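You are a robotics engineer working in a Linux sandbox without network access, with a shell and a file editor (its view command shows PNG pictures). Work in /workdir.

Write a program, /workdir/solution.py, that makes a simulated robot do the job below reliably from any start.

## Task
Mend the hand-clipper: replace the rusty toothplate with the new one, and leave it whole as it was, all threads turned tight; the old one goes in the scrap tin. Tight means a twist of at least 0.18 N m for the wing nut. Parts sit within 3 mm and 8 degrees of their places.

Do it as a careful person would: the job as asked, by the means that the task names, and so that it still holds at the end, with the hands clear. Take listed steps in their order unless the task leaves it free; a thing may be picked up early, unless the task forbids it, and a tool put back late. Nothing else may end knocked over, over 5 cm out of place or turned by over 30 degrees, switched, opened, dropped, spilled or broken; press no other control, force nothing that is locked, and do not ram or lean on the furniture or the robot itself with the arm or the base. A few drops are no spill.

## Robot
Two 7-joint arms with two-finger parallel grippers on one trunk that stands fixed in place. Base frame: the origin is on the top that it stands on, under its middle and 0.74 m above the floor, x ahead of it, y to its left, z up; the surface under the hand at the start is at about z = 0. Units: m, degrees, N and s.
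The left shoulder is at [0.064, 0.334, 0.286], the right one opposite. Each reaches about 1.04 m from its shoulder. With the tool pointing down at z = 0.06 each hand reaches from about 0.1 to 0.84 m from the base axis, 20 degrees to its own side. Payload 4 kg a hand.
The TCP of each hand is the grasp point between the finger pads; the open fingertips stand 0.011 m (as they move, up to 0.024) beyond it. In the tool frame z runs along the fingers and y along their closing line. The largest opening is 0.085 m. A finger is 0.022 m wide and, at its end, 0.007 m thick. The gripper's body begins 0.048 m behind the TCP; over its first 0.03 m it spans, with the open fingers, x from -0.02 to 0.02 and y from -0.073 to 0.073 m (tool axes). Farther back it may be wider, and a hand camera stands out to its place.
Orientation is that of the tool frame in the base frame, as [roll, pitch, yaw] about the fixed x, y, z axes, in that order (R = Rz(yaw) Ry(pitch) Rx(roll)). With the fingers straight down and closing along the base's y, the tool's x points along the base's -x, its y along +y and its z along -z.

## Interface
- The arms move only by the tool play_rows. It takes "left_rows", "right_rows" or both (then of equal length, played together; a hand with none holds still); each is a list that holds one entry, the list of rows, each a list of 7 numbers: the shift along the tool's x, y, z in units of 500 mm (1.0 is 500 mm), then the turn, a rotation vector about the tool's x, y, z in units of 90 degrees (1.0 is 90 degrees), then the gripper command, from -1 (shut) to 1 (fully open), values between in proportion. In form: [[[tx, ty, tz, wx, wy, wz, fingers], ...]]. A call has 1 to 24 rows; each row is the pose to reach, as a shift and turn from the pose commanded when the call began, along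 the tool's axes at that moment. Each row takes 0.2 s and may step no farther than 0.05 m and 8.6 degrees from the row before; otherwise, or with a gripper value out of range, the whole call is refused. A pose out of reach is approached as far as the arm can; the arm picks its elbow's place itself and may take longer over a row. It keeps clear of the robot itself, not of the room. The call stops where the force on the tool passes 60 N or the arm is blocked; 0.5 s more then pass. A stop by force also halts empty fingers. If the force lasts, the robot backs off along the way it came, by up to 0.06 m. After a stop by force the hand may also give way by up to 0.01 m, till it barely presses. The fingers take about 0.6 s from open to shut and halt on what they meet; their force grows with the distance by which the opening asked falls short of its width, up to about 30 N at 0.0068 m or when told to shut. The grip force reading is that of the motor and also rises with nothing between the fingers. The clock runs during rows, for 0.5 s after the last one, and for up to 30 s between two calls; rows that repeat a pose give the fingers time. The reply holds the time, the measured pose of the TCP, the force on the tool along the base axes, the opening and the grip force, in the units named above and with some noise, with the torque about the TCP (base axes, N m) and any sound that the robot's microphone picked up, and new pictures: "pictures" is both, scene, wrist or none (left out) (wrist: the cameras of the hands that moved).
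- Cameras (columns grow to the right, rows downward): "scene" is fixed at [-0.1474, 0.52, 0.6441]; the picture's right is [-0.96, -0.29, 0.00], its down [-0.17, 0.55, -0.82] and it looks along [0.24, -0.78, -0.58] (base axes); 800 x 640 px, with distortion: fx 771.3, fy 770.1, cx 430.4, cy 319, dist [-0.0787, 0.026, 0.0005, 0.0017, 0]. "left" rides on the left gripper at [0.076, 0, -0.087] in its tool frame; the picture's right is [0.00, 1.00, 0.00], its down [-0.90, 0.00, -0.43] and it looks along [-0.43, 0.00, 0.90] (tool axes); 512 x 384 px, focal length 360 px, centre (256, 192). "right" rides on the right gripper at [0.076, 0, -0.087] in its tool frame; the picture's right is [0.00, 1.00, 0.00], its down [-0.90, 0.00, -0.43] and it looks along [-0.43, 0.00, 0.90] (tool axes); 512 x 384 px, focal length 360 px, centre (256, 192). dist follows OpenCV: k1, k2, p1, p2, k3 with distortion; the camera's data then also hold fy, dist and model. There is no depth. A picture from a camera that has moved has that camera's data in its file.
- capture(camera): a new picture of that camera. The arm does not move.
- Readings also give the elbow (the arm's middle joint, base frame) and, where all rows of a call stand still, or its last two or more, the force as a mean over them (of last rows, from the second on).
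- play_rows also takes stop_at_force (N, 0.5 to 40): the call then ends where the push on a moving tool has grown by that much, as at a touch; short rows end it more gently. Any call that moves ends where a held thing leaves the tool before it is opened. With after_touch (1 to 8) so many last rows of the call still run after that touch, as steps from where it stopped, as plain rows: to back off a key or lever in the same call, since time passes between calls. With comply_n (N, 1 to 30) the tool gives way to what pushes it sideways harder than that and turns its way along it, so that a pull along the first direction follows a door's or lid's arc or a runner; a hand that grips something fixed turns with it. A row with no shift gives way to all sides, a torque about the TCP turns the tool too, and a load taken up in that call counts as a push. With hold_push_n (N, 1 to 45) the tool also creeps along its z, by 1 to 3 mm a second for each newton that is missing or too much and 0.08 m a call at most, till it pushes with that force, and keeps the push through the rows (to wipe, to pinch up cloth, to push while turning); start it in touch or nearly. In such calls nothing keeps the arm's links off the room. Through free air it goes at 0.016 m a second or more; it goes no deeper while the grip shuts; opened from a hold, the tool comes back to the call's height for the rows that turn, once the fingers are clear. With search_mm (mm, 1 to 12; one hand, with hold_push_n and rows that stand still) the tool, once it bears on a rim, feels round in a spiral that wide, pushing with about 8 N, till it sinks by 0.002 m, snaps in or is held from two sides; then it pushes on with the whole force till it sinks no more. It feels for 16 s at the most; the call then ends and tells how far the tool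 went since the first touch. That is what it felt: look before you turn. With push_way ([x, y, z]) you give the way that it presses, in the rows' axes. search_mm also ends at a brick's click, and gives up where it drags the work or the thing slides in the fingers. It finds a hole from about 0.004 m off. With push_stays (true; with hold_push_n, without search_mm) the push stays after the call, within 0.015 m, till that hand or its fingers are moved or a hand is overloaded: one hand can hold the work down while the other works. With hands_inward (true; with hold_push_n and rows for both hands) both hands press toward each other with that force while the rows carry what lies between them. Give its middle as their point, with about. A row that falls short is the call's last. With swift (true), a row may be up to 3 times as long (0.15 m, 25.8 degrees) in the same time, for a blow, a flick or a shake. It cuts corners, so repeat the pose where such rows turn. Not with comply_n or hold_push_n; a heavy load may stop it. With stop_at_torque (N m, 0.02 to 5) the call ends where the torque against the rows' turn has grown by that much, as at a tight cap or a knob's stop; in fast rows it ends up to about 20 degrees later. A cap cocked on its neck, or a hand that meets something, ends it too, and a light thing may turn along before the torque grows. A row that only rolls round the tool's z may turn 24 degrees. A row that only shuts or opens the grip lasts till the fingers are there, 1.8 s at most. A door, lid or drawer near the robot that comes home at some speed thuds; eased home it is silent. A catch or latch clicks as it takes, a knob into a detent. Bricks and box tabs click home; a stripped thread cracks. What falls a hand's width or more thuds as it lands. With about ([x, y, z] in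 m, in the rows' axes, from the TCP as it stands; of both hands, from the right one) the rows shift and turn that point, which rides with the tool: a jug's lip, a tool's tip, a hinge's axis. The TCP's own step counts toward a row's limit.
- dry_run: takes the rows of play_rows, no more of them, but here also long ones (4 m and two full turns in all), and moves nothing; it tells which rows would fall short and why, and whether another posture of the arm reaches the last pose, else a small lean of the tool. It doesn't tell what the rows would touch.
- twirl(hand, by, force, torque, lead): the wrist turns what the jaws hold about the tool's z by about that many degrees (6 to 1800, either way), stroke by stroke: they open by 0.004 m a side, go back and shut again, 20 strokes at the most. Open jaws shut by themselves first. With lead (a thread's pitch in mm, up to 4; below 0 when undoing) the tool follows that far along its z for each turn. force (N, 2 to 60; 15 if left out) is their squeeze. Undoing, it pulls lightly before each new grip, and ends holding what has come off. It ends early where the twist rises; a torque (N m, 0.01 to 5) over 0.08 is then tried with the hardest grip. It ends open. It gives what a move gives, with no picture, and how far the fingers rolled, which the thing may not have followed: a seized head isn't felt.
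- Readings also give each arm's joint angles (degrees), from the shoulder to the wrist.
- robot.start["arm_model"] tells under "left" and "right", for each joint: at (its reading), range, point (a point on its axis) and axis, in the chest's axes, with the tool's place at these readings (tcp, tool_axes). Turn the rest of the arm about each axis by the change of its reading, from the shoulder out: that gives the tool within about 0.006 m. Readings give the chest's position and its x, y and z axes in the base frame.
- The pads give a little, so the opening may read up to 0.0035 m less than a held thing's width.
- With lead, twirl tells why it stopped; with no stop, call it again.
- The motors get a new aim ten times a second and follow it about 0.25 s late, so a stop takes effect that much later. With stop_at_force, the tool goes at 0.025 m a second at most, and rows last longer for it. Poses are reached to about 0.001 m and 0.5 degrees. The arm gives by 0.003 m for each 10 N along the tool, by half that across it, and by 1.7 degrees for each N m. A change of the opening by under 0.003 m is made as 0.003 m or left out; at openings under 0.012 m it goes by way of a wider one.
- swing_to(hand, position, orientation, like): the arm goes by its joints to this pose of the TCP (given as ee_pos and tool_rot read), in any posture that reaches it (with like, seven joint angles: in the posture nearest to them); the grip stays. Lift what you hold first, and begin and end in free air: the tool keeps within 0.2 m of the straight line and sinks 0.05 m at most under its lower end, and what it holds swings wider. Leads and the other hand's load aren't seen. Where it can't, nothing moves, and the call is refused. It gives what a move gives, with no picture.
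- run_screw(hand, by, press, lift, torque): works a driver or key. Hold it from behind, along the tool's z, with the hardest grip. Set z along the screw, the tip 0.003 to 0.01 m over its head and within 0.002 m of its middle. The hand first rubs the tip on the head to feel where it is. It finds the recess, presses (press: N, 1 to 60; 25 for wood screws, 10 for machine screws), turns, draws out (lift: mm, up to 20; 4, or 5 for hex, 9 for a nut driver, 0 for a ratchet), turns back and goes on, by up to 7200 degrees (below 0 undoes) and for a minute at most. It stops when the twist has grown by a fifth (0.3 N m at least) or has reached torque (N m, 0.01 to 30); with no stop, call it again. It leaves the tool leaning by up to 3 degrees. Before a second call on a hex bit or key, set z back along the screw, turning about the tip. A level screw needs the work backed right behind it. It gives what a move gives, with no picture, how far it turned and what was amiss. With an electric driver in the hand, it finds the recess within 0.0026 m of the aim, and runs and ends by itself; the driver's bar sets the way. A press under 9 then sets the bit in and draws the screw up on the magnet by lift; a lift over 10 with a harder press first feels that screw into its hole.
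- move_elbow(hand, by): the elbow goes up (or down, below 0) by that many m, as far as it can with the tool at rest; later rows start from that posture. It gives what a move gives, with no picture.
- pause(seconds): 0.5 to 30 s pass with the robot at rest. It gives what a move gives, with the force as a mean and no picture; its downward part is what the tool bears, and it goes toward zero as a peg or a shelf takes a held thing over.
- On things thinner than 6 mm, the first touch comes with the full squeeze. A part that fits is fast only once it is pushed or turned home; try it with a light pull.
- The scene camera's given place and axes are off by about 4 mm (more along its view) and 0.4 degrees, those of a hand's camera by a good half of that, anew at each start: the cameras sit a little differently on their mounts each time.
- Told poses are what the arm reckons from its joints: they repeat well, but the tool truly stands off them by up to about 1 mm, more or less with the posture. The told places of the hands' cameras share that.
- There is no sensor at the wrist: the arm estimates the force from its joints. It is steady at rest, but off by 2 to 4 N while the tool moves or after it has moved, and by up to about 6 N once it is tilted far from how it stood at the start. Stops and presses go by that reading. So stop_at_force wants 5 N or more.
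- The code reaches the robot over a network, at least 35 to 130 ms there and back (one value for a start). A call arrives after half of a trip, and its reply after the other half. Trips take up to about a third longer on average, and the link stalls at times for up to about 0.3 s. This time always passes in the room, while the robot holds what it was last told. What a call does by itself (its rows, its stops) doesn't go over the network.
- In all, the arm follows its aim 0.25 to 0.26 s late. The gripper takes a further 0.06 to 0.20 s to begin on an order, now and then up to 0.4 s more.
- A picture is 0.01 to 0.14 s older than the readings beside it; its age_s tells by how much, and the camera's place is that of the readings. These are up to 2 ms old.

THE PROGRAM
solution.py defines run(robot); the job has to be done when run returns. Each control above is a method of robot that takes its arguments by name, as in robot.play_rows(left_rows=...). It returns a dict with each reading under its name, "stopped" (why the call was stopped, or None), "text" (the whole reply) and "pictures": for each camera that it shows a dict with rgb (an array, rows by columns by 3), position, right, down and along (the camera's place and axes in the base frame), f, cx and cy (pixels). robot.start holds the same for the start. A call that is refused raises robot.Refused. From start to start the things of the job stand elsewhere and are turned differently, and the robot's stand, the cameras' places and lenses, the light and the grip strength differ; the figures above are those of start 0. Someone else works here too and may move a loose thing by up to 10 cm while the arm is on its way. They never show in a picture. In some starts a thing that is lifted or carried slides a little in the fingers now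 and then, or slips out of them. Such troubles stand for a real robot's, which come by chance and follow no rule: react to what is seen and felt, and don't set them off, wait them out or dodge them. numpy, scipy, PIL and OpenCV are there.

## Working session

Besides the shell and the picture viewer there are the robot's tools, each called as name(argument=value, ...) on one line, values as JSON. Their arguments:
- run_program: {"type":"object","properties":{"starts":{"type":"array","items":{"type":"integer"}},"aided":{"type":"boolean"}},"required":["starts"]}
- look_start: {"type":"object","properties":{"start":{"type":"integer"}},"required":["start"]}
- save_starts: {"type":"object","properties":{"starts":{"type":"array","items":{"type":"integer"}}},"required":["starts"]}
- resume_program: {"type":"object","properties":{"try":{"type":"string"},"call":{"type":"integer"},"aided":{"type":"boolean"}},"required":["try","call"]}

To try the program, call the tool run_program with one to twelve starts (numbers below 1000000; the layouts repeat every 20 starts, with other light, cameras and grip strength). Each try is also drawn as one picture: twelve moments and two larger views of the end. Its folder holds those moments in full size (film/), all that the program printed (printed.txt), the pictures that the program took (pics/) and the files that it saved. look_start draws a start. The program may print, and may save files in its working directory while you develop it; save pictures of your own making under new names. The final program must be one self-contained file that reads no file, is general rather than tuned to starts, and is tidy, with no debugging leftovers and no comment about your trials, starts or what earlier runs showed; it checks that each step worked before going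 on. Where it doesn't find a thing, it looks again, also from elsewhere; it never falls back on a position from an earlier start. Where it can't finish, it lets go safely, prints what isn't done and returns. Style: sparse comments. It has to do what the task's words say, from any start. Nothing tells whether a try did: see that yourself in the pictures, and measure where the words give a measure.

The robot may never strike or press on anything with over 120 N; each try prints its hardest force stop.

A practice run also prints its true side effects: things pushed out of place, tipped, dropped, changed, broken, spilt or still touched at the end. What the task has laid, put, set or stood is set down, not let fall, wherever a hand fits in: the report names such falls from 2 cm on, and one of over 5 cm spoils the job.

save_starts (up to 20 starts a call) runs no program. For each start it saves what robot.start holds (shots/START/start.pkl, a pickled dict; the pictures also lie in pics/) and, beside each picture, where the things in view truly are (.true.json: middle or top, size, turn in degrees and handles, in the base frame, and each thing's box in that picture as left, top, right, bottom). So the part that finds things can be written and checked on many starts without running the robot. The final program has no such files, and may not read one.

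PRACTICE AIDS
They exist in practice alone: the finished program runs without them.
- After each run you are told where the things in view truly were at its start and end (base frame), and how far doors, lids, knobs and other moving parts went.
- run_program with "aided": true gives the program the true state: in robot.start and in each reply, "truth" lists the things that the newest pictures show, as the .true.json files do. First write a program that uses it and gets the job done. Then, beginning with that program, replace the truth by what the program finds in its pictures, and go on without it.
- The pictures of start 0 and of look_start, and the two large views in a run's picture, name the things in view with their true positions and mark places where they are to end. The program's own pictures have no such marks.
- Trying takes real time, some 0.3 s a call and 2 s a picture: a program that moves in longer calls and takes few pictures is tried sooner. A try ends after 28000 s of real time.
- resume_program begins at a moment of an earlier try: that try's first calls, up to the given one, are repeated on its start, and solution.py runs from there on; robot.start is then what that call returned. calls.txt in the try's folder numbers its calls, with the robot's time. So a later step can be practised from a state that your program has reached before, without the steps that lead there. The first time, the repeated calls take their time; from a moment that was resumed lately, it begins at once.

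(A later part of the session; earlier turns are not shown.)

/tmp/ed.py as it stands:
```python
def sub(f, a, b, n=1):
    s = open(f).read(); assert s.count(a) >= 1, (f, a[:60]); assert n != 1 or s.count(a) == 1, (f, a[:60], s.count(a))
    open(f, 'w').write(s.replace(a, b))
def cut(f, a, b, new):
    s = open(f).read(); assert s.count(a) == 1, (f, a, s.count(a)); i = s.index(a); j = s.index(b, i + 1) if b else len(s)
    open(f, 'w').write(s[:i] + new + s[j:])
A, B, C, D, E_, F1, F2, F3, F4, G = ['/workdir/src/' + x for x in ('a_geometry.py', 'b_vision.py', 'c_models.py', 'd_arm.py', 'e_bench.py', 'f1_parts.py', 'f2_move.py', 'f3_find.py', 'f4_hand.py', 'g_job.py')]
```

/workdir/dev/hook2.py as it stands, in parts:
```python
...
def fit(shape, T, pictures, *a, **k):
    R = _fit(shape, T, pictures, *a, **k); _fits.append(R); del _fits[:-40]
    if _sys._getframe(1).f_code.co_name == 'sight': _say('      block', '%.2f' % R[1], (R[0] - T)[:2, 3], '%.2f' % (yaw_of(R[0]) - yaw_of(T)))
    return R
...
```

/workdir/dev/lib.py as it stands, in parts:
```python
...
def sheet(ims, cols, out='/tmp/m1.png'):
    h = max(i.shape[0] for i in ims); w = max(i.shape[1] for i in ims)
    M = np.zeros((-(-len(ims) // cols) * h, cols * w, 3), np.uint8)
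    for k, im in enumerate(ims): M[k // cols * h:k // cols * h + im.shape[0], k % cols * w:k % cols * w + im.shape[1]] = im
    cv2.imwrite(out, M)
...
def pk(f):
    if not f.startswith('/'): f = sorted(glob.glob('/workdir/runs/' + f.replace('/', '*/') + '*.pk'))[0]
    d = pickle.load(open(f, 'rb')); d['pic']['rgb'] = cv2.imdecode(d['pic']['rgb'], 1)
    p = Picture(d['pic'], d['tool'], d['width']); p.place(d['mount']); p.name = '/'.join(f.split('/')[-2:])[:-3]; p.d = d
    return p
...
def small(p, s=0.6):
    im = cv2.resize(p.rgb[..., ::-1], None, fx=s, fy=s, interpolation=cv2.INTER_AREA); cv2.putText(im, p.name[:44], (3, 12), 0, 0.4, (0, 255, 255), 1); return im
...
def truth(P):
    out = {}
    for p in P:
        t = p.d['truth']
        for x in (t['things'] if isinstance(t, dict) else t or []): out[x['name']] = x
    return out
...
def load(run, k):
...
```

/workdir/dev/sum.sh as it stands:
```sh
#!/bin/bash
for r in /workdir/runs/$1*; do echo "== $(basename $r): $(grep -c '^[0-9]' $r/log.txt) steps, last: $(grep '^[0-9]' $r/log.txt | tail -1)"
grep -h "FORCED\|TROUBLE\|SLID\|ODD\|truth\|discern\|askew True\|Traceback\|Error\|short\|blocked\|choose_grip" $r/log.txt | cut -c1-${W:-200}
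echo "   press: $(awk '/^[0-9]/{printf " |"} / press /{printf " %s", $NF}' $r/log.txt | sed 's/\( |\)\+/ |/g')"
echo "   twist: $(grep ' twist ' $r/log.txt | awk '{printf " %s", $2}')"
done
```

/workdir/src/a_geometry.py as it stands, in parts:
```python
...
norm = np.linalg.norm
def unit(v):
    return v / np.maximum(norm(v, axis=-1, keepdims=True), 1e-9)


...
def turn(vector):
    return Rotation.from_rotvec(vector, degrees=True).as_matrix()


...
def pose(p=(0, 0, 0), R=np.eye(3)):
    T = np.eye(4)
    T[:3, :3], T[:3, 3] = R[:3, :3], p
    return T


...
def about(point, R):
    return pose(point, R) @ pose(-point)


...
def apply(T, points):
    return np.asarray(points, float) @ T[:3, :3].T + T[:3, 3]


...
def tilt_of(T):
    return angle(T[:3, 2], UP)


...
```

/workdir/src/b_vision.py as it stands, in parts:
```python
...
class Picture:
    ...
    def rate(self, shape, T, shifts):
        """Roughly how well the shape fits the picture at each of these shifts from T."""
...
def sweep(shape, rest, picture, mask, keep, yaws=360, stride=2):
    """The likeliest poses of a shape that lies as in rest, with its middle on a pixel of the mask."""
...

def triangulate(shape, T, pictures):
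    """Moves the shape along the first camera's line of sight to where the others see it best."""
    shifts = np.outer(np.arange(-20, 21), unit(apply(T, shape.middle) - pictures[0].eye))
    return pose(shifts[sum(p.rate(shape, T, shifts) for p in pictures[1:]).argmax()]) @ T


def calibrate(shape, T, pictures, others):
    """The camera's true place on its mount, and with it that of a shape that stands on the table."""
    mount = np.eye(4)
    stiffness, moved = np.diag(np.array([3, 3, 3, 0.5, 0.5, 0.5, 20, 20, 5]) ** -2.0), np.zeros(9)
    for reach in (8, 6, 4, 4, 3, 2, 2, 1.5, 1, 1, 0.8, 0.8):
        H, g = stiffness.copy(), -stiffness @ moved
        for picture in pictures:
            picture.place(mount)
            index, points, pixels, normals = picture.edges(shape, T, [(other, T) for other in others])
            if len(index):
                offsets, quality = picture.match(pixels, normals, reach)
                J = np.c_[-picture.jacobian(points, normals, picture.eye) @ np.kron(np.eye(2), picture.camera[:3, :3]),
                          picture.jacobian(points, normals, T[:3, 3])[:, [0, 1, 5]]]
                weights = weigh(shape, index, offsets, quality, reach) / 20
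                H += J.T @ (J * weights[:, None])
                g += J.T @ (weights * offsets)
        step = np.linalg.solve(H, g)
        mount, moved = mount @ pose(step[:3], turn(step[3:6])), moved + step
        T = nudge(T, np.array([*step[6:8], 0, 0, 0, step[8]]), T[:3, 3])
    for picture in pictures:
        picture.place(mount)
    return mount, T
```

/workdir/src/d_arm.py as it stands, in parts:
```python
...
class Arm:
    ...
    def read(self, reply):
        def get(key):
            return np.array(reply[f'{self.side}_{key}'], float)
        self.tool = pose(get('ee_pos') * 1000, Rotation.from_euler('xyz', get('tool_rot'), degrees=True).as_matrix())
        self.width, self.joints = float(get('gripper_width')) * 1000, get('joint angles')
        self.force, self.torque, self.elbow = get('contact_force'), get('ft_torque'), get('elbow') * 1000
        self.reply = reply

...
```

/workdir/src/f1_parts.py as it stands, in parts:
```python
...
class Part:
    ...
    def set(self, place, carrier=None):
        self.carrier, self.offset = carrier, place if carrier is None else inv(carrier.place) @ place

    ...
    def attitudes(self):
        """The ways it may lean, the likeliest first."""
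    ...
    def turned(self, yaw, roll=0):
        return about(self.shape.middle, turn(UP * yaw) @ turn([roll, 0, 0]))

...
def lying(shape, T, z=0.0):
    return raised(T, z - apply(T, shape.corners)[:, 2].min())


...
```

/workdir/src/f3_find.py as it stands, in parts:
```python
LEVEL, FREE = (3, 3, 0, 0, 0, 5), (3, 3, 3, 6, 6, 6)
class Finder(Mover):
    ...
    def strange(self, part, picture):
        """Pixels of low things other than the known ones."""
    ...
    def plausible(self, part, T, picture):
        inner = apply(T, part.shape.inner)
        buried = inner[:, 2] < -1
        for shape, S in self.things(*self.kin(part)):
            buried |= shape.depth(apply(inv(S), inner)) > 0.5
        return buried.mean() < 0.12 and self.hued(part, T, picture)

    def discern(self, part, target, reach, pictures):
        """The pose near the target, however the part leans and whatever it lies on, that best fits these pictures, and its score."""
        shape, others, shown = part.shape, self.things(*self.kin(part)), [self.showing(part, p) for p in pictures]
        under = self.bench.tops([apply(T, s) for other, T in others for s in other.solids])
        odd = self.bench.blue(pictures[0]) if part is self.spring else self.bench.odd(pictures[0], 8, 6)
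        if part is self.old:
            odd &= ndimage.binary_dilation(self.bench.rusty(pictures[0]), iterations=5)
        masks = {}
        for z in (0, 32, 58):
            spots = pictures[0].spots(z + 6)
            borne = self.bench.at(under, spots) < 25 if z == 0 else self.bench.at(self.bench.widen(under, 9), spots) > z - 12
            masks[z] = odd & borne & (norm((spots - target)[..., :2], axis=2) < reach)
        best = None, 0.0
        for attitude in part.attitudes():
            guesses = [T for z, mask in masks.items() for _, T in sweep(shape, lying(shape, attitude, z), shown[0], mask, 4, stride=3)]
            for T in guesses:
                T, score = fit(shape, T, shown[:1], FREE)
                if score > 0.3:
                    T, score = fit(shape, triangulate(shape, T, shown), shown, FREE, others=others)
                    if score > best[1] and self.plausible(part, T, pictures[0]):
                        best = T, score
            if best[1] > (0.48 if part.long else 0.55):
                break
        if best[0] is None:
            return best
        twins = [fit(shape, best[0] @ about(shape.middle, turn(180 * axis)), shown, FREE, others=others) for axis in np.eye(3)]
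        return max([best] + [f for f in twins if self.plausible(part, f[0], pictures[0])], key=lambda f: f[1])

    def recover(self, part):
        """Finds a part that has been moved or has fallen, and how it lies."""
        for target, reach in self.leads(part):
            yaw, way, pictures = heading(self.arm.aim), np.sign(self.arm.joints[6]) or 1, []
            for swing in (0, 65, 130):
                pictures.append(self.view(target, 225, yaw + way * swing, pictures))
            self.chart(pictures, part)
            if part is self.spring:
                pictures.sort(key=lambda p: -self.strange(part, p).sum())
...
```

```bash
cd /workdir; sed -i 's/TROUBLE\\|SLID/FORCED\\|TROUBLE\\|SLID/' dev/sum.sh; W=170 dev/sum.sh 043 | grep -v "choose_grip\|twist:\|'forced'"
```

```text
== 043_start101: 45 steps, last: 44 None | call 583 t 898 cpu 92
   FORCED rusty toothplate 5 10 [292.3 -38.9  75.7]
   truth [('rusty toothplate', [0.292, -0.072, 0.007], 4.0, 0, [0.0, 0.015])]
      discern #39 rusty toothplate [291.17 -70.65   8.  ] 40.358430550805 score 0.61 cpu 1 [291.77 -71.85   8.41] yaw 4 tilt 1 ([0.292, -0.072, 0.007], 4.0, 0, [0.0, 0.01
   TROUBLE Trouble('the rusty toothplate is not where it was') call 193 at (291.9 -74.6 75.2 y51.5 t179.9) lution.py", line 1010, in miss
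      discern #44 rusty toothplate [245.69 -83.49   8.  ] 40.358430550805 score 0.61 cpu 1 [245.19 -79.78   7.49] yaw 6 tilt 1 ([0.245, -0.08, 0.007], 5.0, 0, [0.0, 0.015
   FORCED finger lever 11 15 [ 297.9 -191.   118.9]
   truth [('finger lever', [0.185, -0.124, 0.005], -40.0, 0, [0.0, 0.01]), ('coil spring', [0.157, -0.132, 0.006], 129.0, 114, [-0.002, 0.014])]
      discern #67 finger lever [ 185.85 -136.04    8.  ] 100.16195977802212 score 0.57 cpu 7 [ 184.36 -123.94    6.55] yaw -40 tilt 1 ([0.185, -0.124, 0.005], -40.0, 0, [
      discern #71 spring [ 158.14 -132.34    8.  ] 27.481185841096995 score 0.73 cpu 1 [ 157.2  -131.65    7.01] yaw 56 tilt 174 ([0.157, -0.132, 0.006], 129.0, 114, [-0.
   TROUBLE Slipped('it slipped out of the fingers') call 337 at (175.9 -100.6 37.8 y167.9 t158.2) olution.py", line 572, in play
   truth [('brass washer', [0.188, -0.098, 0.004], 1.0, 0, [0.0, 0.008])]
      discern #78 washer [185.5  -99.62   8.  ] 25.92016483392078 score 0.80 cpu 1 [187.89 -97.71   5.09] yaw -132 tilt 3 ([0.188, -0.098, 0.004], 1.0, 0, [0.0, 0.008])
   press:  | -0.09 -0.09 | -0.07 -0.37 | -0.26 | -1.22 | -0.17 -0.17 | -0.68 |
== 043_start103: 35 steps, last: 34 None | call 477 t 760 cpu 83
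      regard #15 wing nut still 0.09 slid 0.34 d [ 0.09 -0.01  1.7 ] [-0.06  1.    0.  ] SLID true-est [ 1.  -0.1 -0.4] tilt 0
   FORCED finger lever 9 10 [ 307.4 -263.6  118.8]
   truth [('finger lever', [0.301, -0.275, 0.047], -3.0, 0, [0.041, 0.052]), ('coil spring', [0.289, -0.236, 0.05], 1.0, 3, [0.044, 0.056])]
      discern #54 finger lever [ 302.56 -274.55   20.  ] 130 score 0.51 cpu 12 [ 300.34 -275.26   47.73] yaw -2 tilt 2 ([0.301, -0.275, 0.047], -3.0, 0, [0.041, 0.052])
   FORCED washer 5 7 [ 290.3 -213.4  118.1]
   truth [('brass washer', [0.278, -0.21, 0.071], 95.0, 90, [0.058, 0.084])]
      discern #66 washer [ 290.06 -214.26   20.  ] 130 score 0.61 cpu 6 [ 277.66 -209.51   71.03] yaw 57 tilt 91 ([0.278, -0.21, 0.071], 95.0, 90, [0.058, 0.084])
      regard #69 washer still 0.34 slid 0.69 d [-3.14  0.01  2.99] [-0.02  2.12 -0.01] SLID true-est [0.  0.  4.8] tilt 18
      discern #73 washer [428.77 -42.9    8.  ] 25.92016483392078 score 0.75 cpu 1 [428.93 -42.06   5.31] yaw -73 tilt 1 ([0.429, -0.042, 0.004], 88.0, 0, [0.0, 0.008])
   press:  | -0.83 -0.83 | -0.25 -0.25 | -0.76 -0.76 | -0.67 |
== 043_start104: 53 steps, last: 52 None | call 738 t 1138 cpu 158
   FORCED finger lever 3 21 [ 244.3 -196.1  120.5]
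   truth [('finger lever', [0.241, -0.195, 0.043], -23.0, 20, [0.028, 0.058]), ('coil spring', [0.247, -0.155, 0.05], -23.0, 20, [0.04, 0.059])]
      discern #31 finger lever [ 226.13 -288.42    8.  ] 100.16195977802212 score 0.48 cpu 52 [ 242.82 -191.72   36.33] yaw -23 tilt 21 ([0.241, -0.195, 0.043], -23.0, 20
      discern #35 spring [ 233.99 -138.37    8.  ] 27.481185841096995 score 0.44 cpu 6 [ 247.61 -154.78   50.4 ] yaw 157 tilt 23 ([0.247, -0.155, 0.05], -23.0, 20, [0.04,
      regard #38 spring still 0.22 slid 0.48 d [-0.56  0.01 -0.31] [-0.1  -0.83  0.04] SLID true-est [ 0.6  0.  -1.1] tilt 4
   TROUBLE Trouble('the finger lever is not where it was') call 209 at (244.3 -180.7 102.8 y77.5 t158.6) lution.py", line 1010, in miss
      discern #44 finger lever [ 229.32 -289.74    8.  ] 100.16195977802212 score 0.62 cpu 6 [ 243.02 -194.85   43.64] yaw -23 tilt 22 ([0.242, -0.195, 0.043], -24.0, 19,
   FORCED thumb handle 8 14 [202.7   4.6  59.1]
   truth [('thumb handle', [0.2, -0.047, 0.01], -64.0, 8, [-0.003, 0.024])]
      discern #55 thumb handle [234.62 -36.98   8.  ] 96.88785457030218 score 0.62 cpu 9 [200.16 -47.79  11.31] yaw -65 tilt 8 ([0.2, -0.047, 0.01], -64.0, 8, [-0.003, 0.
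      regard #68 new toothplate still 0.27 slid 0.52 d [0.22 0.05 2.17] [-0.22  2.53  0.03] SLID true-est [-1.4 -0.3 -0.2] tilt 4
   TROUBLE Trouble('the wing nut is not where it was') call 520 at (236.1 -8.1 71.7 y162.3 t179.8) lution.py", line 1010, in miss
      discern #107 wing nut [245.84 -17.88   8.  ] 33.27156260422189 score 0.55 cpu 1 [244.26 -18.76   7.04] yaw -177 tilt 94 ([0.244, -0.019, 0.007], -161.0, 90, [-0.005
   TROUBLE Trouble('the wing nut was not between the fingers') call 543 at (250.2 -19.2 58.0 y-140.2 t162.6) lution.py", line 1273, in shut
      discern #112 wing nut [244.08 -31.35   8.  ] 33.27156260422189 score 0.59 cpu 1 [243.75 -30.4    5.97] yaw -25 tilt 115 ([0.243, -0.03, 0.006], 159.0, 117, [-0.004,
      discern #119 wing nut [360.84  22.19   8.  ] 33.27156260422189 score 0.53 cpu 4 [362.28  21.33   7.19] yaw 107 tilt 88 ([0.362, 0.021, 0.007], 119.0, 90, [-0.005, 0
      discern #126 wing nut [369.78  19.84   8.  ] 33.27156260422189 score 0.56 cpu 0 [369.84  18.41   9.9 ] yaw -34 tilt 1 ([0.369, 0.018, 0.01], 147.0, 0, [0.0, 0.019])
   press:  | 1.10 1.10 1.20 1.30 1.20 1.30 | -0.06 -0.06 | -0.46 | -0.93 | -0.32 -0.32 | -0.54 |
== 043_start106: 10 steps, last: 9 find the finger lever | call 148 t 281 cpu 34
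      regard #15 wing nut still 0.20 slid 0.38 d [-0.01 -0.06  1.06] [-0.08  0.26  0.02] SLID true-est [ 0.2  0.3 -0.3] tilt 1
      regard #23 head cover still 0.14 slid 0.59 d [-0.15 -0.09  4.84] [ 0.21 -0.57 -0.14] SLID true-est [0.4 0.4 0.3] tilt 0
   FORCED finger lever 36 52 [ 307.5 -163.5   91.9]
   truth [('finger lever', [0.328, -0.176, 0.036], 69.0, 53, [-0.022, 0.094]), ('coil spring', [0.288, -0.213, 0.036], 84.0, 58, [0.028, 0.044])]
      discern #31 finger lever [ 400.45 -136.98    8.  ] 100.16195977802212 score 0.30 cpu 178 [ 332.77 -166.94   47.82] yaw 100 tilt 102 ([0.328, -0.176, 0.036], 69.0, 5
      discern #34 finger lever [ 316.72 -170.92   20.  ] 130 score 0.34 cpu 309 [ 329.6  -177.85   38.36] yaw 87 tilt 30 ([0.328, -0.176, 0.036], 69.0, 53, [-0.022, 0.094
      discern #45 finger lever [ 403.59 -157.18    8.  ] 100.16195977802212 score 0.28 cpu 152 [ 321.46 -180.78   60.67] yaw 86 tilt 32 ([0.328, -0.176, 0.036], 69.0, 53,
      discern #48 finger lever [ 401.87 -111.33    8.  ] 100.16195977802212 score 0.40 cpu 146 [ 345.71 -174.2    12.28] yaw 170 tilt 111 ([0.328, -0.176, 0.036], 69.0, 5
      discern #51 finger lever [648.82 -15.47   8.  ] 100.16195977802212 score 0.00 cpu 33 ([0.328, -0.176, 0.036], 69.0, 53, [-0.022, 0.094])
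      discern #54 finger lever [364.29 579.16   8.  ] 100.16195977802212 score 0.00 cpu 40 ([0.328, -0.176, 0.036], 69.0, 53, [-0.022, 0.094])
      discern #57 finger lever [ 289.87 -159.91   30.  ] 130 score 0.34 cpu 269 [ 330.17 -177.02   37.68] yaw 86 tilt 40 ([0.328, -0.176, 0.036], 69.0, 53, [-0.022, 0.094
      discern #60 finger lever [336.76  79.57   0.  ] 80 score 0.00 cpu 224 ([0.328, -0.176, 0.036], 69.0, 53, [-0.022, 0.094])
   TROUBLE Trouble('the finger lever is not to be seen') call 237 at (331.3 59.1 115.8 y165.1 t179.8) ion.py", line 1185, in recover
   press:  |
== 043_start108: 17 steps, last: 16 take off the thumb handle | call 180 t 317 cpu 41
   FORCED washer 2 6 [237.4 -43.4 102.1]
   truth [('brass washer', [0.234, -0.032, 0.004], -47.0, 0, [0.0, 0.008])]
      discern #23 washer [234.61 -31.22   8.  ] 25.92016483392078 score 0.80 cpu 1 [233.53 -31.4    4.93] yaw 134 tilt 2 ([0.234, -0.032, 0.004], -47.0, 0, [0.0, 0.008])
      play {} short at [ 189.4 -320.2   56.6] goal [ 189.83 -320.27  106.14] F [-0.3  0.6 -0.7] tq [0.05 0.   0.11] q7 -37.2 []
   TROUBLE Trouble('the arm did not get where it was sent') call 158 at (189.4 -320.2 56.6 y-132.2 t179.9) "solution.py", line 897, in go
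      play {'stop_at_force': 20} short at [ 189.4 -320.2   56.6] goal [ 189.4 -320.2  116.6] F [-0.4  0.4 -0.7] tq [ 0.08 -0.02  0.12] q7 -36.8 []
      play {} short at [ 189.4 -320.2   56.6] goal [ 189.4  -320.2   106.14] F [-0.3  0.3 -0.6] tq [ 0.08 -0.04  0.11] q7 -36.8 []
   TROUBLE Trouble('the arm did not get where it was sent') call 162 at (189.4 -320.2 56.6 y-132.7 t179.9) "solution.py", line 897, in go
      play {'stop_at_force': 20} short at [ 189.4 -320.2   57.5] goal [ 189.4 -320.2  116.6] F [ 0.   0.4 -0.1] tq [0.04 0.09 0.11] q7 -36.8 []
      play {} short at [ 189.4 -320.2   57.5] goal [ 189.4  -320.2   106.14] F [ 0.1  0.5 -0.1] tq [0.03 0.09 0.1 ] q7 -36.8 []
   TROUBLE Trouble('the arm did not get where it was sent') call 166 at (189.4 -320.2 57.5 y-132.7 t179.9) "solution.py", line 897, in go
      play {'stop_at_force': 20} short at [ 189.4 -320.2   57.5] goal [ 189.4 -320.2  117.5] F [ 0.   0.5 -0.1] tq [0.04 0.08 0.09] q7 -36.8 []
      play {} short at [ 189.4 -320.2   57.5] goal [ 189.4  -320.2   106.14] F [0.1 0.5 0. ] tq [0.03 0.11 0.1 ] q7 -36.8 []
   TROUBLE Trouble('the arm did not get where it was sent') call 170 at (189.4 -320.2 57.5 y-132.7 t179.9) "solution.py", line 897, in go
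      play {'stop_at_force': 20} short at [ 189.4 -320.2   57.5] goal [ 189.4 -320.2  117.5] F [0.1 0.5 0. ] tq [0.05 0.08 0.09] q7 -36.8 []
      play {} short at [ 189.4 -320.2   57.5] goal [ 189.4  -320.2   106.14] F [0.2 0.5 0. ] tq [0.02 0.1  0.09] q7 -36.8 []
   TROUBLE Trouble('the arm did not get where it was sent') call 174 at (189.4 -320.2 57.5 y-132.7 t179.9) "solution.py", line 897, in go
      play {'stop_at_force': 20} short at [ 189.4 -320.2   57.5] goal [ 189.4 -320.2  117.5] F [0.1 0.5 0. ] tq [0.04 0.09 0.1 ] q7 -36.8 []
      play {} short at [ 189.4 -320.2   57.5] goal [ 189.4  -320.2   106.14] F [ 0.   0.5 -0.1] tq [0.03 0.09 0.1 ] q7 -36.8 []
   TROUBLE Trouble('the arm did not get where it was sent') call 178 at (189.4 -320.2 57.5 y-132.7 t179.9) "solution.py", line 897, in go
      play {'stop_at_force': 20} short at [ 189.4 -320.2   57.4] goal [ 189.4 -320.2  117.5] F [ 0.1  0.5 -0.1] tq [0.04 0.09 0.09] q7 -36.8 []
      play {} short at [ 189.4 -320.2   57.4] goal [ 189.4 -320.2  200. ] F [ 0.2  0.4 -0.2] tq [0.03 0.1  0.1 ] q7 -36.8 []
   press:  |
== 043_start111: 10 steps, last: 9 find the finger lever | call 160 t 291 cpu 33
      regard #23 head cover still 0.08 slid 0.70 d [0.09 0.05 5.07] [-0.66  0.32  0.06] SLID true-est [0.5 0.4 0.1] tilt 0
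   FORCED finger lever 5 12 [ 314.  -133.8   76.9]
   truth [('finger lever', [0.292, -0.175, 0.029], -79.0, 89, [-0.006, 0.064]), ('coil spring', [0.234, -0.151, 0.006], 164.0, 79, [-0.001, 0.013])]
      discern #31 finger lever [ 287.46 -131.67    8.  ] 100.16195977802212 score 0.40 cpu 166 [ 294.7  -201.64   50.94] yaw 178 tilt 85 ([0.292, -0.175, 0.029], -79.0, 8
      discern #34 finger lever [ 305.88 -143.41   20.  ] 130 score 0.29 cpu 316 [ 291.79 -178.52   29.61] yaw -10 tilt 87 ([0.292, -0.175, 0.029], -79.0, 89, [-0.006, 0.0
      discern #45 finger lever [ 285.49 -135.24    8.  ] 100.16195977802212 score 0.28 cpu 228 [ 288.83 -161.16   43.03] yaw 169 tilt 102 ([0.292, -0.175, 0.029], -79.0, 
      discern #48 finger lever [ 233.94 -152.4     8.  ] 100.16195977802212 score 0.31 cpu 191 [ 294.4  -205.81   48.29] yaw -179 tilt 83 ([0.292, -0.175, 0.029], -79.0, 
      discern #51 finger lever [531.6   -3.78   8.  ] 100.16195977802212 score 0.00 cpu 29 ([0.292, -0.175, 0.029], -79.0, 89, [-0.006, 0.064])
      discern #54 finger lever [625.78 -16.41   8.  ] 100.16195977802212 score 0.20 cpu 40 [648.13 -75.9   26.17] yaw -7 tilt 42 ([0.292, -0.175, 0.029], -79.0, 89, [-0.0
      discern #57 finger lever [ 239.48 -260.51   30.  ] 130 score 0.37 cpu 294 [ 288.46 -175.38   33.88] yaw -4 tilt 86 ([0.292, -0.175, 0.029], -79.0, 89, [-0.006, 0.06
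      discern #60 finger lever [246.66  15.67   0.  ] 80 score 0.13 cpu 196 [215.44  -6.25  55.72] yaw 169 tilt 37 ([0.292, -0.175, 0.029], -79.0, 89, [-0.006, 0.064])
   TROUBLE Trouble('the finger lever is not to be seen') call 244 at (227.2 5.1 116.9 y58.7 t179.9) ion.py", line 1185, in recover
   press:  |
== 043_start112: 22 steps, last: 21 find the spring | call 332 t 516 cpu 62
   TROUBLE Slipped('it slipped out of the fingers') call 122 at (187.8 -212.0 35.0 y0.0 t180.0) olution.py", line 572, in play
   truth [('brass washer', [0.189, -0.212, 0.004], -12.0, 0, [0.0, 0.008])]
      discern #24 washer [ 189.57 -211.93    8.  ] 25.92016483392078 score 0.73 cpu 1 [ 188.39 -211.94    5.4 ] yaw -72 tilt 177 ([0.189, -0.212, 0.004], -12.0, 0, [0.0, 
   FORCED finger lever 4 26 [319.5  -0.4  65.7]
   truth [('finger lever', [0.365, -0.046, 0.008], 135.0, 178, [0.0, 0.016])]
      discern #63 finger lever [385.14 -32.24   8.  ] 100.16195977802212 score 0.62 cpu 11 [364.66 -46.58   9.29] yaw -143 tilt 177 ([0.365, -0.046, 0.008], 135.0, 178, [
      discern #67 spring [401.19 -27.83   5.4 ] 130 score 0.00 cpu 1
      discern #78 spring [ 290.2  -261.11   30.  ] 130 score 0.00 cpu 0
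      discern #81 spring [318.76  53.94  -0.  ] 80 score 0.00 cpu 0
   TROUBLE Trouble('the spring is not to be seen') call 381 at (318.1 32.9 116.7 y-38.7 t179.7) ion.py", line 1185, in recover
   press:  | -0.87 -0.87 | -0.51 -0.51 |
== 043_start113: 55 steps, last: 54 None | call 740 t 1192 cpu 519
   FORCED thumb handle 17 40 [227.4 -98.6  80.5]
   truth [('thumb handle', [0.206, -0.098, 0.012], -169.0, 13, [-0.003, 0.027])]
      discern #35 thumb handle [ 205.48 -116.01    8.  ] 96.88785457030218 score 0.60 cpu 8 [205.05 -96.67  12.75] yaw -169 tilt 14 ([0.206, -0.098, 0.012], -169.0, 13, [
   FORCED finger lever 9 21 [ 257.9 -275.1   87. ]
   truth [('finger lever', [0.209, -0.292, 0.032], -72.0, 21, [-0.004, 0.068]), ('coil spring', [0.234, -0.261, 0.047], -72.0, 83, [0.039, 0.054])]
      discern #61 finger lever [ 196.6  -298.73    8.  ] 100.16195977802212 score 0.57 cpu 69 [ 207.72 -291.07   32.78] yaw -71 tilt 21 ([0.209, -0.292, 0.032], -72.0, 21
   TROUBLE Trouble('the spring is not in its place') call 354 at (306.5 -212.3 117.9 y-162.3 t179.8) lution.py", line 1010, in miss
      discern #74 spring [ 287.16 -210.08    8.  ] 27.481185841096995 score 0.53 cpu 5 [ 286.55 -185.39   55.11] yaw -106 tilt 151 ([0.286, -0.186, 0.054], -1.0, 62, [0.0
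   TROUBLE Slipped('it slipped out of the fingers') call 372 at (294.7 -183.9 80.6 y-81.6 t162.1) olution.py", line 572, in play
   truth []
      discern #80 spring [ 294.84 -163.65    8.  ] 27.481185841096995 score 0.41 cpu 5 [ 293.67 -186.24   51.38] yaw 12 tilt 176 ([0.293, -0.186, 0.05], 5.0, 60, [0.042, 
   TROUBLE Trouble('the head cover does not go home') call 466 at (290.7 -163.4 83.4 y113.0 t179.5) tion.py", line 1601, in put_on
   TROUBLE Trouble('the head cover does not go home') call 506 at (291.0 -163.7 83.4 y36.7 t179.8) tion.py", line 1601, in put_on
   TROUBLE Trouble('the finger lever is not where it was') call 519 at (308.3 -212.1 112.6 y121.4 t179.7) lution.py", line 1010, in miss
      discern #106 finger lever [417.2  -81.64   8.  ] 100.16195977802212 score 0.31 cpu 67 [ 412.87 -150.67   16.05] yaw 161 tilt 99 ([0.309, -0.222, 0.047], 5.0, 0, [0.
      discern #109 finger lever [ 302.89 -223.85   20.  ] 130 score 0.45 cpu 290 [ 308.73 -222.64   47.43] yaw 5 tilt 6 ([0.309, -0.222, 0.047], 5.0, 0, [0.041, 0.052])
   press:  | 0.33 0.33 | 0.14 0.14 | 0.22 | 0.37 | 11.90 11.90 11.80 11.90 11.60 11.40 | 11.77 11.97 11.77 11.77 11.97 11.97 | 0.10 | 0.12 0.12 | 0.07 |
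== 043_start115: 34 steps, last: 33 pick up the spring | call 441 t 671 cpu 88
   FORCED finger lever 1 16 [175.3  23.7  61. ]
   truth [('finger lever', [0.153, 0.06, 0.005], -26.0, 0, [0.0, 0.01]), ('coil spring', [0.15, 0.105, 0.009], -24.0, 1, [0.003, 0.015])]
      discern #56 finger lever [158.94  86.11   8.  ] 100.16195977802212 score 0.59 cpu 4 [151.89  59.09   7.11] yaw -26 tilt 1 ([0.153, 0.06, 0.005], -26.0, 0, [0.0, 0.0
      discern #60 spring [151.37 104.21   8.  ] 27.481185841096995 score 0.61 cpu 1 [149.75 105.02   9.65] yaw -24 tilt 2 ([0.15, 0.105, 0.009], -24.0, 1, [0.003, 0.015])
   TROUBLE Slipped('it slipped out of the fingers') call 315 at (147.5 99.3 38.2 y-129.0 t168.4) olution.py", line 572, in play
   truth []
      discern #66 spring [155.5  101.45   8.  ] 27.481185841096995 score 0.49 cpu 3 [155.25 101.48  12.4 ] yaw -24 tilt 8 ([0.154, 0.102, 0.009], -25.0, 0, [0.003, 0.015]
   TROUBLE Trouble('the spring was not between the fingers') call 338 at (149.2 98.7 70.1 y-171.9 t164.5) lution.py", line 1273, in shut
      discern #71 spring [155.95 100.72   8.  ] 27.481185841096995 score 0.50 cpu 3 [155.01 102.08  10.54] yaw 158 tilt 2 ([0.155, 0.102, 0.009], -26.0, 0, [0.003, 0.015]
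   TROUBLE Trouble('the spring was not between the fingers') call 363 at (155.8 101.9 66.4 y97.3 t177.7) lution.py", line 1273, in shut
      discern #76 spring [150.03 103.17   8.  ] 27.481185841096995 score 0.59 cpu 1 [148.87 103.58  11.13] yaw 67 tilt 173 ([0.149, 0.104, 0.009], -26.0, 0, [0.003, 0.015
   TROUBLE Trouble('the spring was not between the fingers') call 384 at (144.0 99.6 68.6 y-159.2 t166.8) lution.py", line 1273, in shut
      discern #81 spring [155.31 101.65   8.  ] 27.481185841096995 score 0.52 cpu 3 [155.27 100.84  11.91] yaw -26 tilt 7 ([0.155, 0.101, 0.009], -25.0, 0, [0.003, 0.015]
   TROUBLE Trouble('the spring was not between the fingers') call 405 at (149.7 98.2 69.2 y-175.1 t165.8) lution.py", line 1273, in shut
      discern #86 spring [158.53 100.37   8.  ] 27.481185841096995 score 0.48 cpu 3 [158.35  99.73  12.02] yaw -27 tilt 7 ([0.158, 0.1, 0.009], -25.0, 0, [0.003, 0.015])
   TROUBLE Trouble('the spring was not between the fingers') call 430 at (152.4 96.1 69.4 y-162.2 t164.3) lution.py", line 1273, in shut
      discern #91 spring [162.15  98.46   8.  ] 27.481185841096995 score 0.45 cpu 3 [162.93  99.44  10.64] yaw 179 tilt 163 ([0.163, 0.099, 0.009], -29.0, 0, [0.003, 0.01
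   press:  | -0.17 -0.27 | -0.03 -0.13 |
== 043_start116: 24 steps, last: 23 find the thumb handle | call 276 t 463 cpu 50
   FORCED thumb handle 8 9 [ 359.4 -289.5   55.9]
   truth [('thumb handle', [0.367, -0.304, 0.008], -8.0, 0, [0.0, 0.017])]
      discern #35 thumb handle [ 376.45 -280.8     8.  ] 96.88785457030218 score 0.62 cpu 5 [ 367.42 -305.66   10.96] yaw -8 tilt 3 ([0.367, -0.304, 0.008], -8.0, 0, [0.0
   TROUBLE Trouble('the thumb handle was not between the fingers') call 254 at (371.8 -287.2 56.7 y64.5 t179.7) lution.py", line 1273, in shut
   TROUBLE Trouble('the thumb handle is not where it was') call 259 at (372.7 -287.4 72.3 y52.9 t179.8) lution.py", line 1010, in miss
   TROUBLE Trouble('there is no free way') call 262 at (372.4 -287.6 132.2 y64.5 t179.8) ution.py", line 935, in travel
   TROUBLE Trouble('there is no free way') call 265 at (372.3 -287.4 135.2 y64.5 t179.8) ution.py", line 935, in travel
   TROUBLE Trouble('there is no free way') call 268 at (372.3 -287.5 135.4 y64.5 t179.8) ution.py", line 935, in travel
   TROUBLE Trouble('there is no free way') call 271 at (372.3 -287.5 135.4 y64.5 t179.8) ution.py", line 935, in travel
   TROUBLE Trouble('there is no free way') call 274 at (372.3 -287.5 135.3 y64.5 t179.8) ution.py", line 935, in travel
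   TROUBLE Trouble('there is no free way') call 277 at (372.3 -287.4 135.3 y64.5 t179.8) ution.py", line 935, in travel
   press:  | 0.23 0.23 |
== 043_start118: 30 steps, last: 29 pick up the rusty toothplate | call 374 t 767 cpu 244
      regard #23 head cover still 0.21 slid 0.59 d [-0.26  0.06  3.8 ] [-0.58  0.04 -0.02] SLID true-est [-0.4 -0.4  0.4] tilt 1
   TROUBLE Slipped('it slipped out of the fingers') call 171 at (234.7 44.9 76.3 y-70.8 t179.4) olution.py", line 572, in play
   truth [('thumb handle', [0.227, -0.02, 0.026], -8.0, 15, [-0.003, 0.055])]
      discern #35 thumb handle [246.07  19.6    8.  ] 96.88785457030218 score 0.54 cpu 31 [227.99 -19.97  28.38] yaw -8 tilt 16 ([0.227, -0.02, 0.026], -8.0, 15, [-0.003,
   FORCED rusty toothplate 3 8 [282.8 -37.2  78.9]
   truth [('rusty toothplate', [0.267, -0.049, 0.014], -18.0, 104, [-0.003, 0.031])]
      discern #46 rusty toothplate [259.   -46.97   8.  ] 40.358430550805 score 0.45 cpu 14 [268.46 -47.73  20.42] yaw 126 tilt 114 ([0.267, -0.049, 0.014], -18.0, 104, [
   TROUBLE Trouble('the rusty toothplate was not between the fingers') call 233 at (257.8 -48.2 65.6 y87.2 t151.2) lution.py", line 1273, in shut
      discern #51 rusty toothplate [259.33 -48.67   8.  ] 40.358430550805 score 0.41 cpu 15 [269.41 -45.78  22.86] yaw 154 tilt 110 ([0.269, -0.049, 0.014], -17.0, 104, [
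      play {} blocked at [278.3 -44.6  50.9] goal [268.3  -41.46  42.34] F [0.4 0.6 4.8] tq [-0.14  0.05  0.04] q7 -81.0 []
   TROUBLE Trouble('the rusty toothplate was not between the fingers') call 259 at (275.9 -43.3 79.0 y-62.7 t163.9) lution.py", line 1273, in shut
      discern #56 rusty toothplate [258.01  12.4    8.  ] 40.358430550805 score 0.00 cpu 3 ([0.245, -0.05, 0.006], 2.0, 131, [-0.008, 0.02])
      discern #59 rusty toothplate [269.   -45.19  20.  ] 130 score 0.52 cpu 23 [245.66 -52.94   7.38] yaw -3 tilt 152 ([0.245, -0.05, 0.006], 2.0, 131, [-0.008, 0.02])
   TROUBLE Trouble('the fingers met something beside the rusty toothplate') call 284 at (243.5 -47.0 72.5 y-114.7 t175.7) on.py", line 1267, in approach
      discern #64 rusty toothplate [259.36   9.43   8.  ] 40.358430550805 score 0.00 cpu 0 ([0.244, -0.05, 0.006], 3.0, 131, [-0.008, 0.02])
      discern #67 rusty toothplate [245.24 -52.77   7.21] 130 score 0.55 cpu 21 [245.02 -50.41   5.76] yaw -179 tilt 140 ([0.244, -0.05, 0.006], 3.0, 131, [-0.008, 0.02])
   TROUBLE Trouble('the fingers met something beside the rusty toothplate') call 310 at (244.6 -47.4 72.4 y-100.8 t176.5) on.py", line 1267, in approach
      discern #72 rusty toothplate [260.19  11.34   8.  ] 40.358430550805 score 0.00 cpu 0 ([0.244, -0.05, 0.006], 3.0, 131, [-0.008, 0.02])
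      discern #75 rusty toothplate [244.49 -50.22  10.44] 130 score 0.54 cpu 21 [244.82 -50.77   6.19] yaw -177 tilt 141 ([0.244, -0.05, 0.006], 3.0, 131, [-0.008, 0.02])
   TROUBLE Trouble('the fingers met something beside the rusty toothplate') call 336 at (245.1 -47.6 72.9 y-47.5 t177.0) on.py", line 1267, in approach
      discern #80 rusty toothplate [259.85  12.11   8.  ] 40.358430550805 score 0.00 cpu 0 ([0.242, -0.05, 0.006], 5.0, 131, [-0.008, 0.02])
      discern #83 rusty toothplate [244.54 -50.41  10.49] 130 score 0.52 cpu 21 [243.22 -51.41   6.53] yaw -173 tilt 148 ([0.242, -0.05, 0.006], 5.0, 131, [-0.008, 0.02])
   TROUBLE Trouble('the rusty toothplate is not where it was') call 357 at (243.1 -52.2 79.5 y-90.8 t163.3) lution.py", line 1010, in miss
      discern #88 rusty toothplate [260.05  12.87   8.  ] 40.358430550805 score 0.00 cpu 0 ([0.242, -0.05, 0.006], 5.0, 131, [-0.008, 0.02])
      discern #91 rusty toothplate [243.22 -51.41  10.16] 130 score 0.52 cpu 20 [243.04 -49.03   6.87] yaw 7 tilt 135 ([0.242, -0.05, 0.006], 5.0, 131, [-0.008, 0.02])
   press:  |
== 043_start119: 38 steps, last: 37 None | call 501 t 814 cpu 79
   FORCED wing nut 4 7 [200.1  -8.   60.5]
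   truth [('wing nut', [0.189, -0.027, 0.01], -169.0, 0, [0.0, 0.019])]
      discern #19 wing nut [186.58 -27.82   8.  ] 33.27156260422189 score 0.57 cpu 1 [188.47 -27.07   9.39] yaw 11 tilt 1 ([0.189, -0.027, 0.01], -169.0, 0, [0.0, 0.019])
   FORCED finger lever 6 14 [201.3 -50.7  70.6]
   truth [('finger lever', [0.213, -0.017, 0.02], 0.0, 10, [0.0, 0.039]), ('coil spring', [0.2, 0.019, 0.03], 0.0, 8, [0.023, 0.037])]
      discern #61 finger lever [216.22 -20.93   8.  ] 100.16195977802212 score 0.53 cpu 7 [212.59 -18.82  21.04] yaw -0 tilt 10 ([0.213, -0.017, 0.02], 0.0, 10, [0.0, 0.0
   press:  | 0.35 0.45 | 0.28 0.28 | 0.66 | 9.39 9.29 9.29 -0.21 -0.41 | -0.18 |
```

```bash
cd /workdir; cat > /tmp/v.py <<'P'
exec(open('/workdir/dev/lib.py').read())
sheet([small(pk('043_start106/%03d'%k),1) for k in (32,33,34)]+[small(pk('043_start111/%03d'%k),1) for k in (32,33,34)],3)
P
python /tmp/v.py
```

```text
(no output)
```

View /tmp/m1.png

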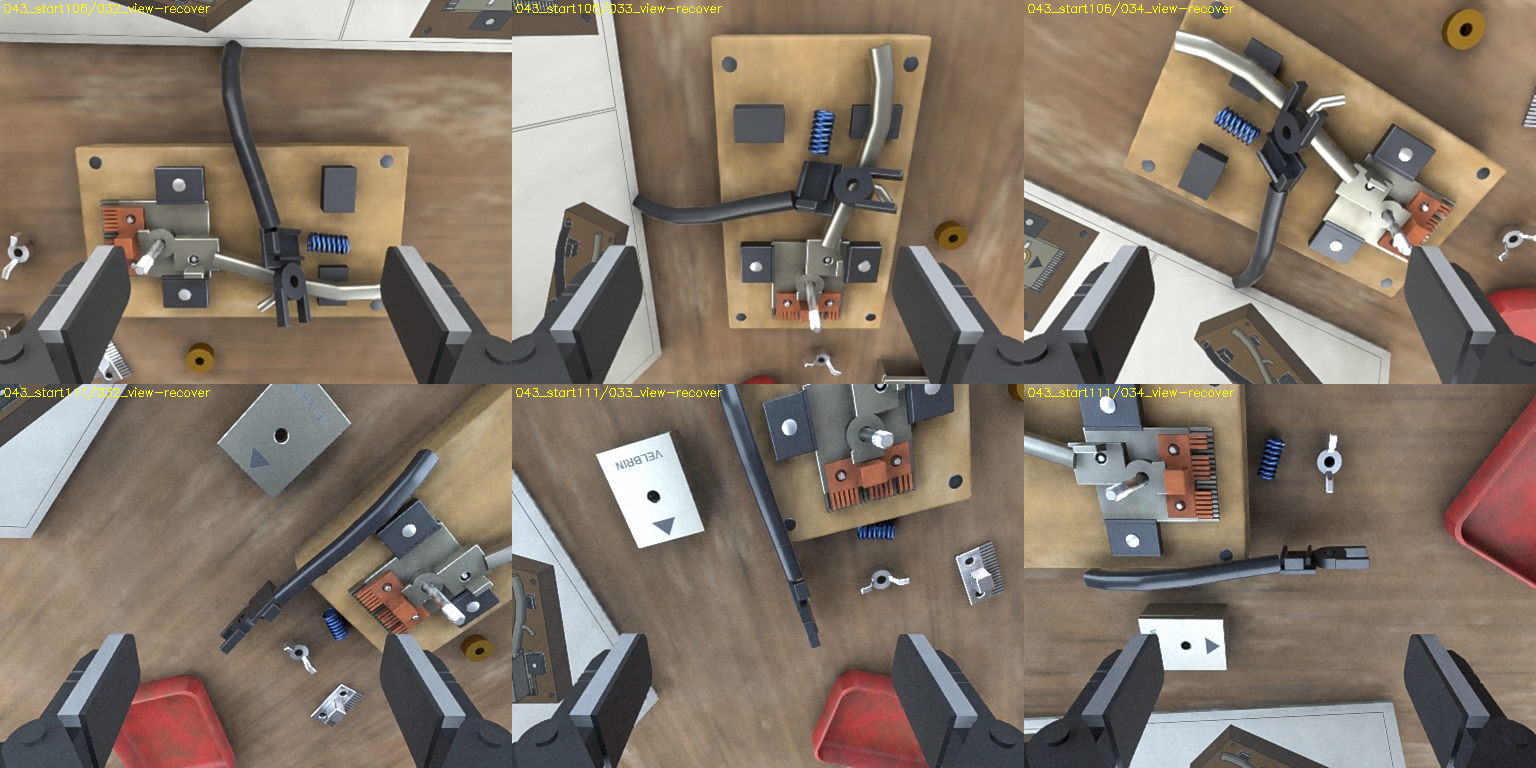

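```bash
cd /workdir; cat > dev/dset.py <<'P'
exec(open('/workdir/dev/lib.py').read())
import os
TN={'washer':'brass washer','spring':'coil spring'}
def cases(names=None):
    seen=set()
    for f in sorted(glob.glob('/workdir/runs/0[34]*/discern*.dc')):
        d=pickle.load(open(f,'rb')); r=f.split('/')[-2]
        if names and d['name'] not in names: continue
        try: P=[pk(f'{r}/{k:03d}') for k in range(d['count']-2,d['count']+1)]
        except Exception: continue
        t=truth(P).get(TN.get(d['name'],d['name']))
        if not t or norm(np.array(t['centre'][:2])*1000-d['target'][:2])>d['reach']*0.9: continue
        key=(r[4:],d['name'],tuple(np.round(np.array(t['centre'])*200)),round(t['tilt']/10),d['reach']>125)
        if key in seen: continue
        seen.add(key); yield r,d,P,t
def job_for(r,d):
    ks=[int(f[-5:-3]) for f in sorted(glob.glob(f'/workdir/runs/{r}/state*.sv')) if pickle.load(open(f,'rb'))['count']<d['count']]
    job=load(r,ks[-1]); return job,next(p for p in job.parts if p.name==d['name'])
def test(names,which=None,part_of=(0,1)):
    tot=0;bad=0;n=0
    for i,(r,d,P,t) in enumerate(cases(names)):
        if which and not any(w in f"{r}/{d['count']}" for w in which) or i%part_of[1]!=part_of[0]: continue
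        try: job,part=job_for(r,d)
        except Exception as e: continue
        if part is job.spring: P.sort(key=lambda p: -job.strange(part, p).sum())
        t0=time.process_time(); T,s=job.discern(part,d['target'],d['reach'],P); dt=time.process_time()-t0; tot+=dt; n+=1
        def err(T): return (99,99) if T is None else (norm(apply(T,part.shape.middle)-np.array(t['centre'])*1000), 0 if part is job.spring else min(abs(tilt_of(T@part.turned(0,ro))-t['tilt']) for ro in part.rolls))
        e=err(T); ok=e[0]<4.5 and e[1]<8 and s>0.4; bad+=not ok
        if not ok or dt>40 or which: print(f"{r}/{d['count']}",d['name'][-6:],'tilt',t['tilt'],'z',t['centre'][2],'| old %.2f %.0f %.0f'%(d['score'],*err(d['T'])),'| new %.2f %.0f %.0f cpu %.0f'%(s,*e,dt),'' if ok else 'BAD',flush=True)
    print('n',n,'bad',bad,'cpu %.0f'%tot)
P
cat > /tmp/e1.py <<'P'
exec(open('/tmp/ed.py').read())
cut(B, "def triangulate(", "def calibrate(", '''def triangulate(shape, T, pictures):
    """Moves the shape along the first camera's line of sight to where the others see it best."""
    shifts = np.outer(np.arange(-24, 25), unit(apply(T, shape.middle) - pictures[0].eye))
    return pose(shifts[sum(p.rate(shape, T, shifts) for p in pictures[1:]).argmax()]) @ T


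def variants(shape, T, pictures, keep):
    """The likeliest poses that differ from T by a turn about one of the shape's main axes, and a shift."""
    centre = shape.points.mean(0)
    axes = np.linalg.svd(shape.points - centre, full_matrices=False)[2]
    turns = [turn(axes[0] * roll) @ turn(axes[2] * flip) for roll in range(0, 360, 20) for flip in (0, 180)]
    turns += [turn(axis * way * step * min(300 / shape.radius, 15)) for axis in axes[1:] for way in (-1, 1) for step in range(1, 6)]
    shifts = np.array(list(itertools.product((-6, -4, -2, -1, 0, 1, 2, 4, 6), *[range(-3, 4)] * 2))) * np.array([1.5, 1, 1]) * min(shape.radius / 15, 2) @ axes @ T[:3, :3].T
    guesses = []
    for S in (T @ about(centre, R) for R in turns):
        scores = sum(p.rate(shape, S, shifts) for p in pictures)
        guesses.append((scores.max(), pose(shifts[scores.argmax()]) @ S))
    return [S for _, S in sorted(guesses, key=lambda g: -g[0])[:keep]]


''')
cut(F3, "        best = None, 0.0\n        for attitude in part.attitudes():", "    def recover(", '''        attitudes, best = part.attitudes(), (None, 0.0)

        def fitted(guesses):
            fits = [fit(shape, T, shown, FREE, others=others) for T in guesses]
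            return sorted((f for f in fits if f[1] > 0.15 and self.plausible(part, f[0], pictures[0])), key=lambda f: -f[1])
        for some in (attitudes[:1], attitudes[1:6], attitudes[6:14], attitudes[14:]):
            rough = [fit(shape, T, shown[:1], FREE) for attitude in some for z, mask in masks.items()
                     for _, T in sweep(shape, lying(shape, attitude, z), shown[0], mask, 4, stride=3)]
            for found in fitted(triangulate(shape, T, shown) for T, score in rough if score > 0.27)[:3]:
                while (better := fitted(variants(shape, found[0], shown, 8))) and better[0][1] > found[1] + 0.005:
                    found = better[0]
                best = max(best, found, key=lambda f: f[1])
                if best[1] > (0.47 if part.long else 0.55):
                    return best
        return best

''')
P
python /tmp/e1.py; cat > /tmp/v.py <<'P'
exec(open('/workdir/dev/dset.py').read())
test(['finger lever','thumb handle'],part_of=(int(sys.argv[1]),2))
P
export OMP_NUM_THREADS=1 OPENBLAS_NUM_THREADS=1; (timeout 570 python /tmp/v.py 0 > /tmp/o0 2>&1 & timeout 570 python /tmp/v.py 1 > /tmp/o1 2>&1; wait); cat /tmp/o0 /tmp/o1
```

```text
043_start106/34  lever tilt 53 z 0.036 | old 0.34 3 23 | new 0.50 1 1 cpu 72 
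043_start111/34  lever tilt 89 z 0.029 | old 0.29 4 2 | new 0.55 1 0 cpu 62 
n 14 bad 0 cpu 262
041_start85/67  lever tilt 90 z 0.016 | old 0.00 99 99 | new 0.55 2 1 cpu 73 
043_start106/31  lever tilt 53 z 0.036 | old 0.30 16 49 | new 0.48 1 5 cpu 95 
n 13 bad 0 cpu 303
```

```bash
cd /workdir; cat > /tmp/v.py <<'P'
exec(open('/workdir/dev/dset.py').read())
test(['wing nut','washer','head cover','spring','new toothplate','rusty toothplate'],part_of=(int(sys.argv[1]),2))
P
export OMP_NUM_THREADS=1 OPENBLAS_NUM_THREADS=1; (timeout 570 python /tmp/v.py 0 > /tmp/o0 2>&1 & timeout 570 python /tmp/v.py 1 > /tmp/o1 2>&1; wait); cat /tmp/o0 /tmp/o1
cat > /tmp/v2.py <<'P'
exec(open('/workdir/dev/lib.py').read())
sheet([small(pk(n),1) for n in ('043_start115/055','043_start115/061','043_start118/046','043_start118/059','043_start116/035','043_start112/063')],3)
P
python /tmp/v2.py
```

```text
043_start112/67 spring tilt 151 z 0.006 | old 0.00 99 99 | new 0.00 99 99 cpu 1 BAD
n 22 bad 1 cpu 139
n 22 bad 0 cpu 171
```

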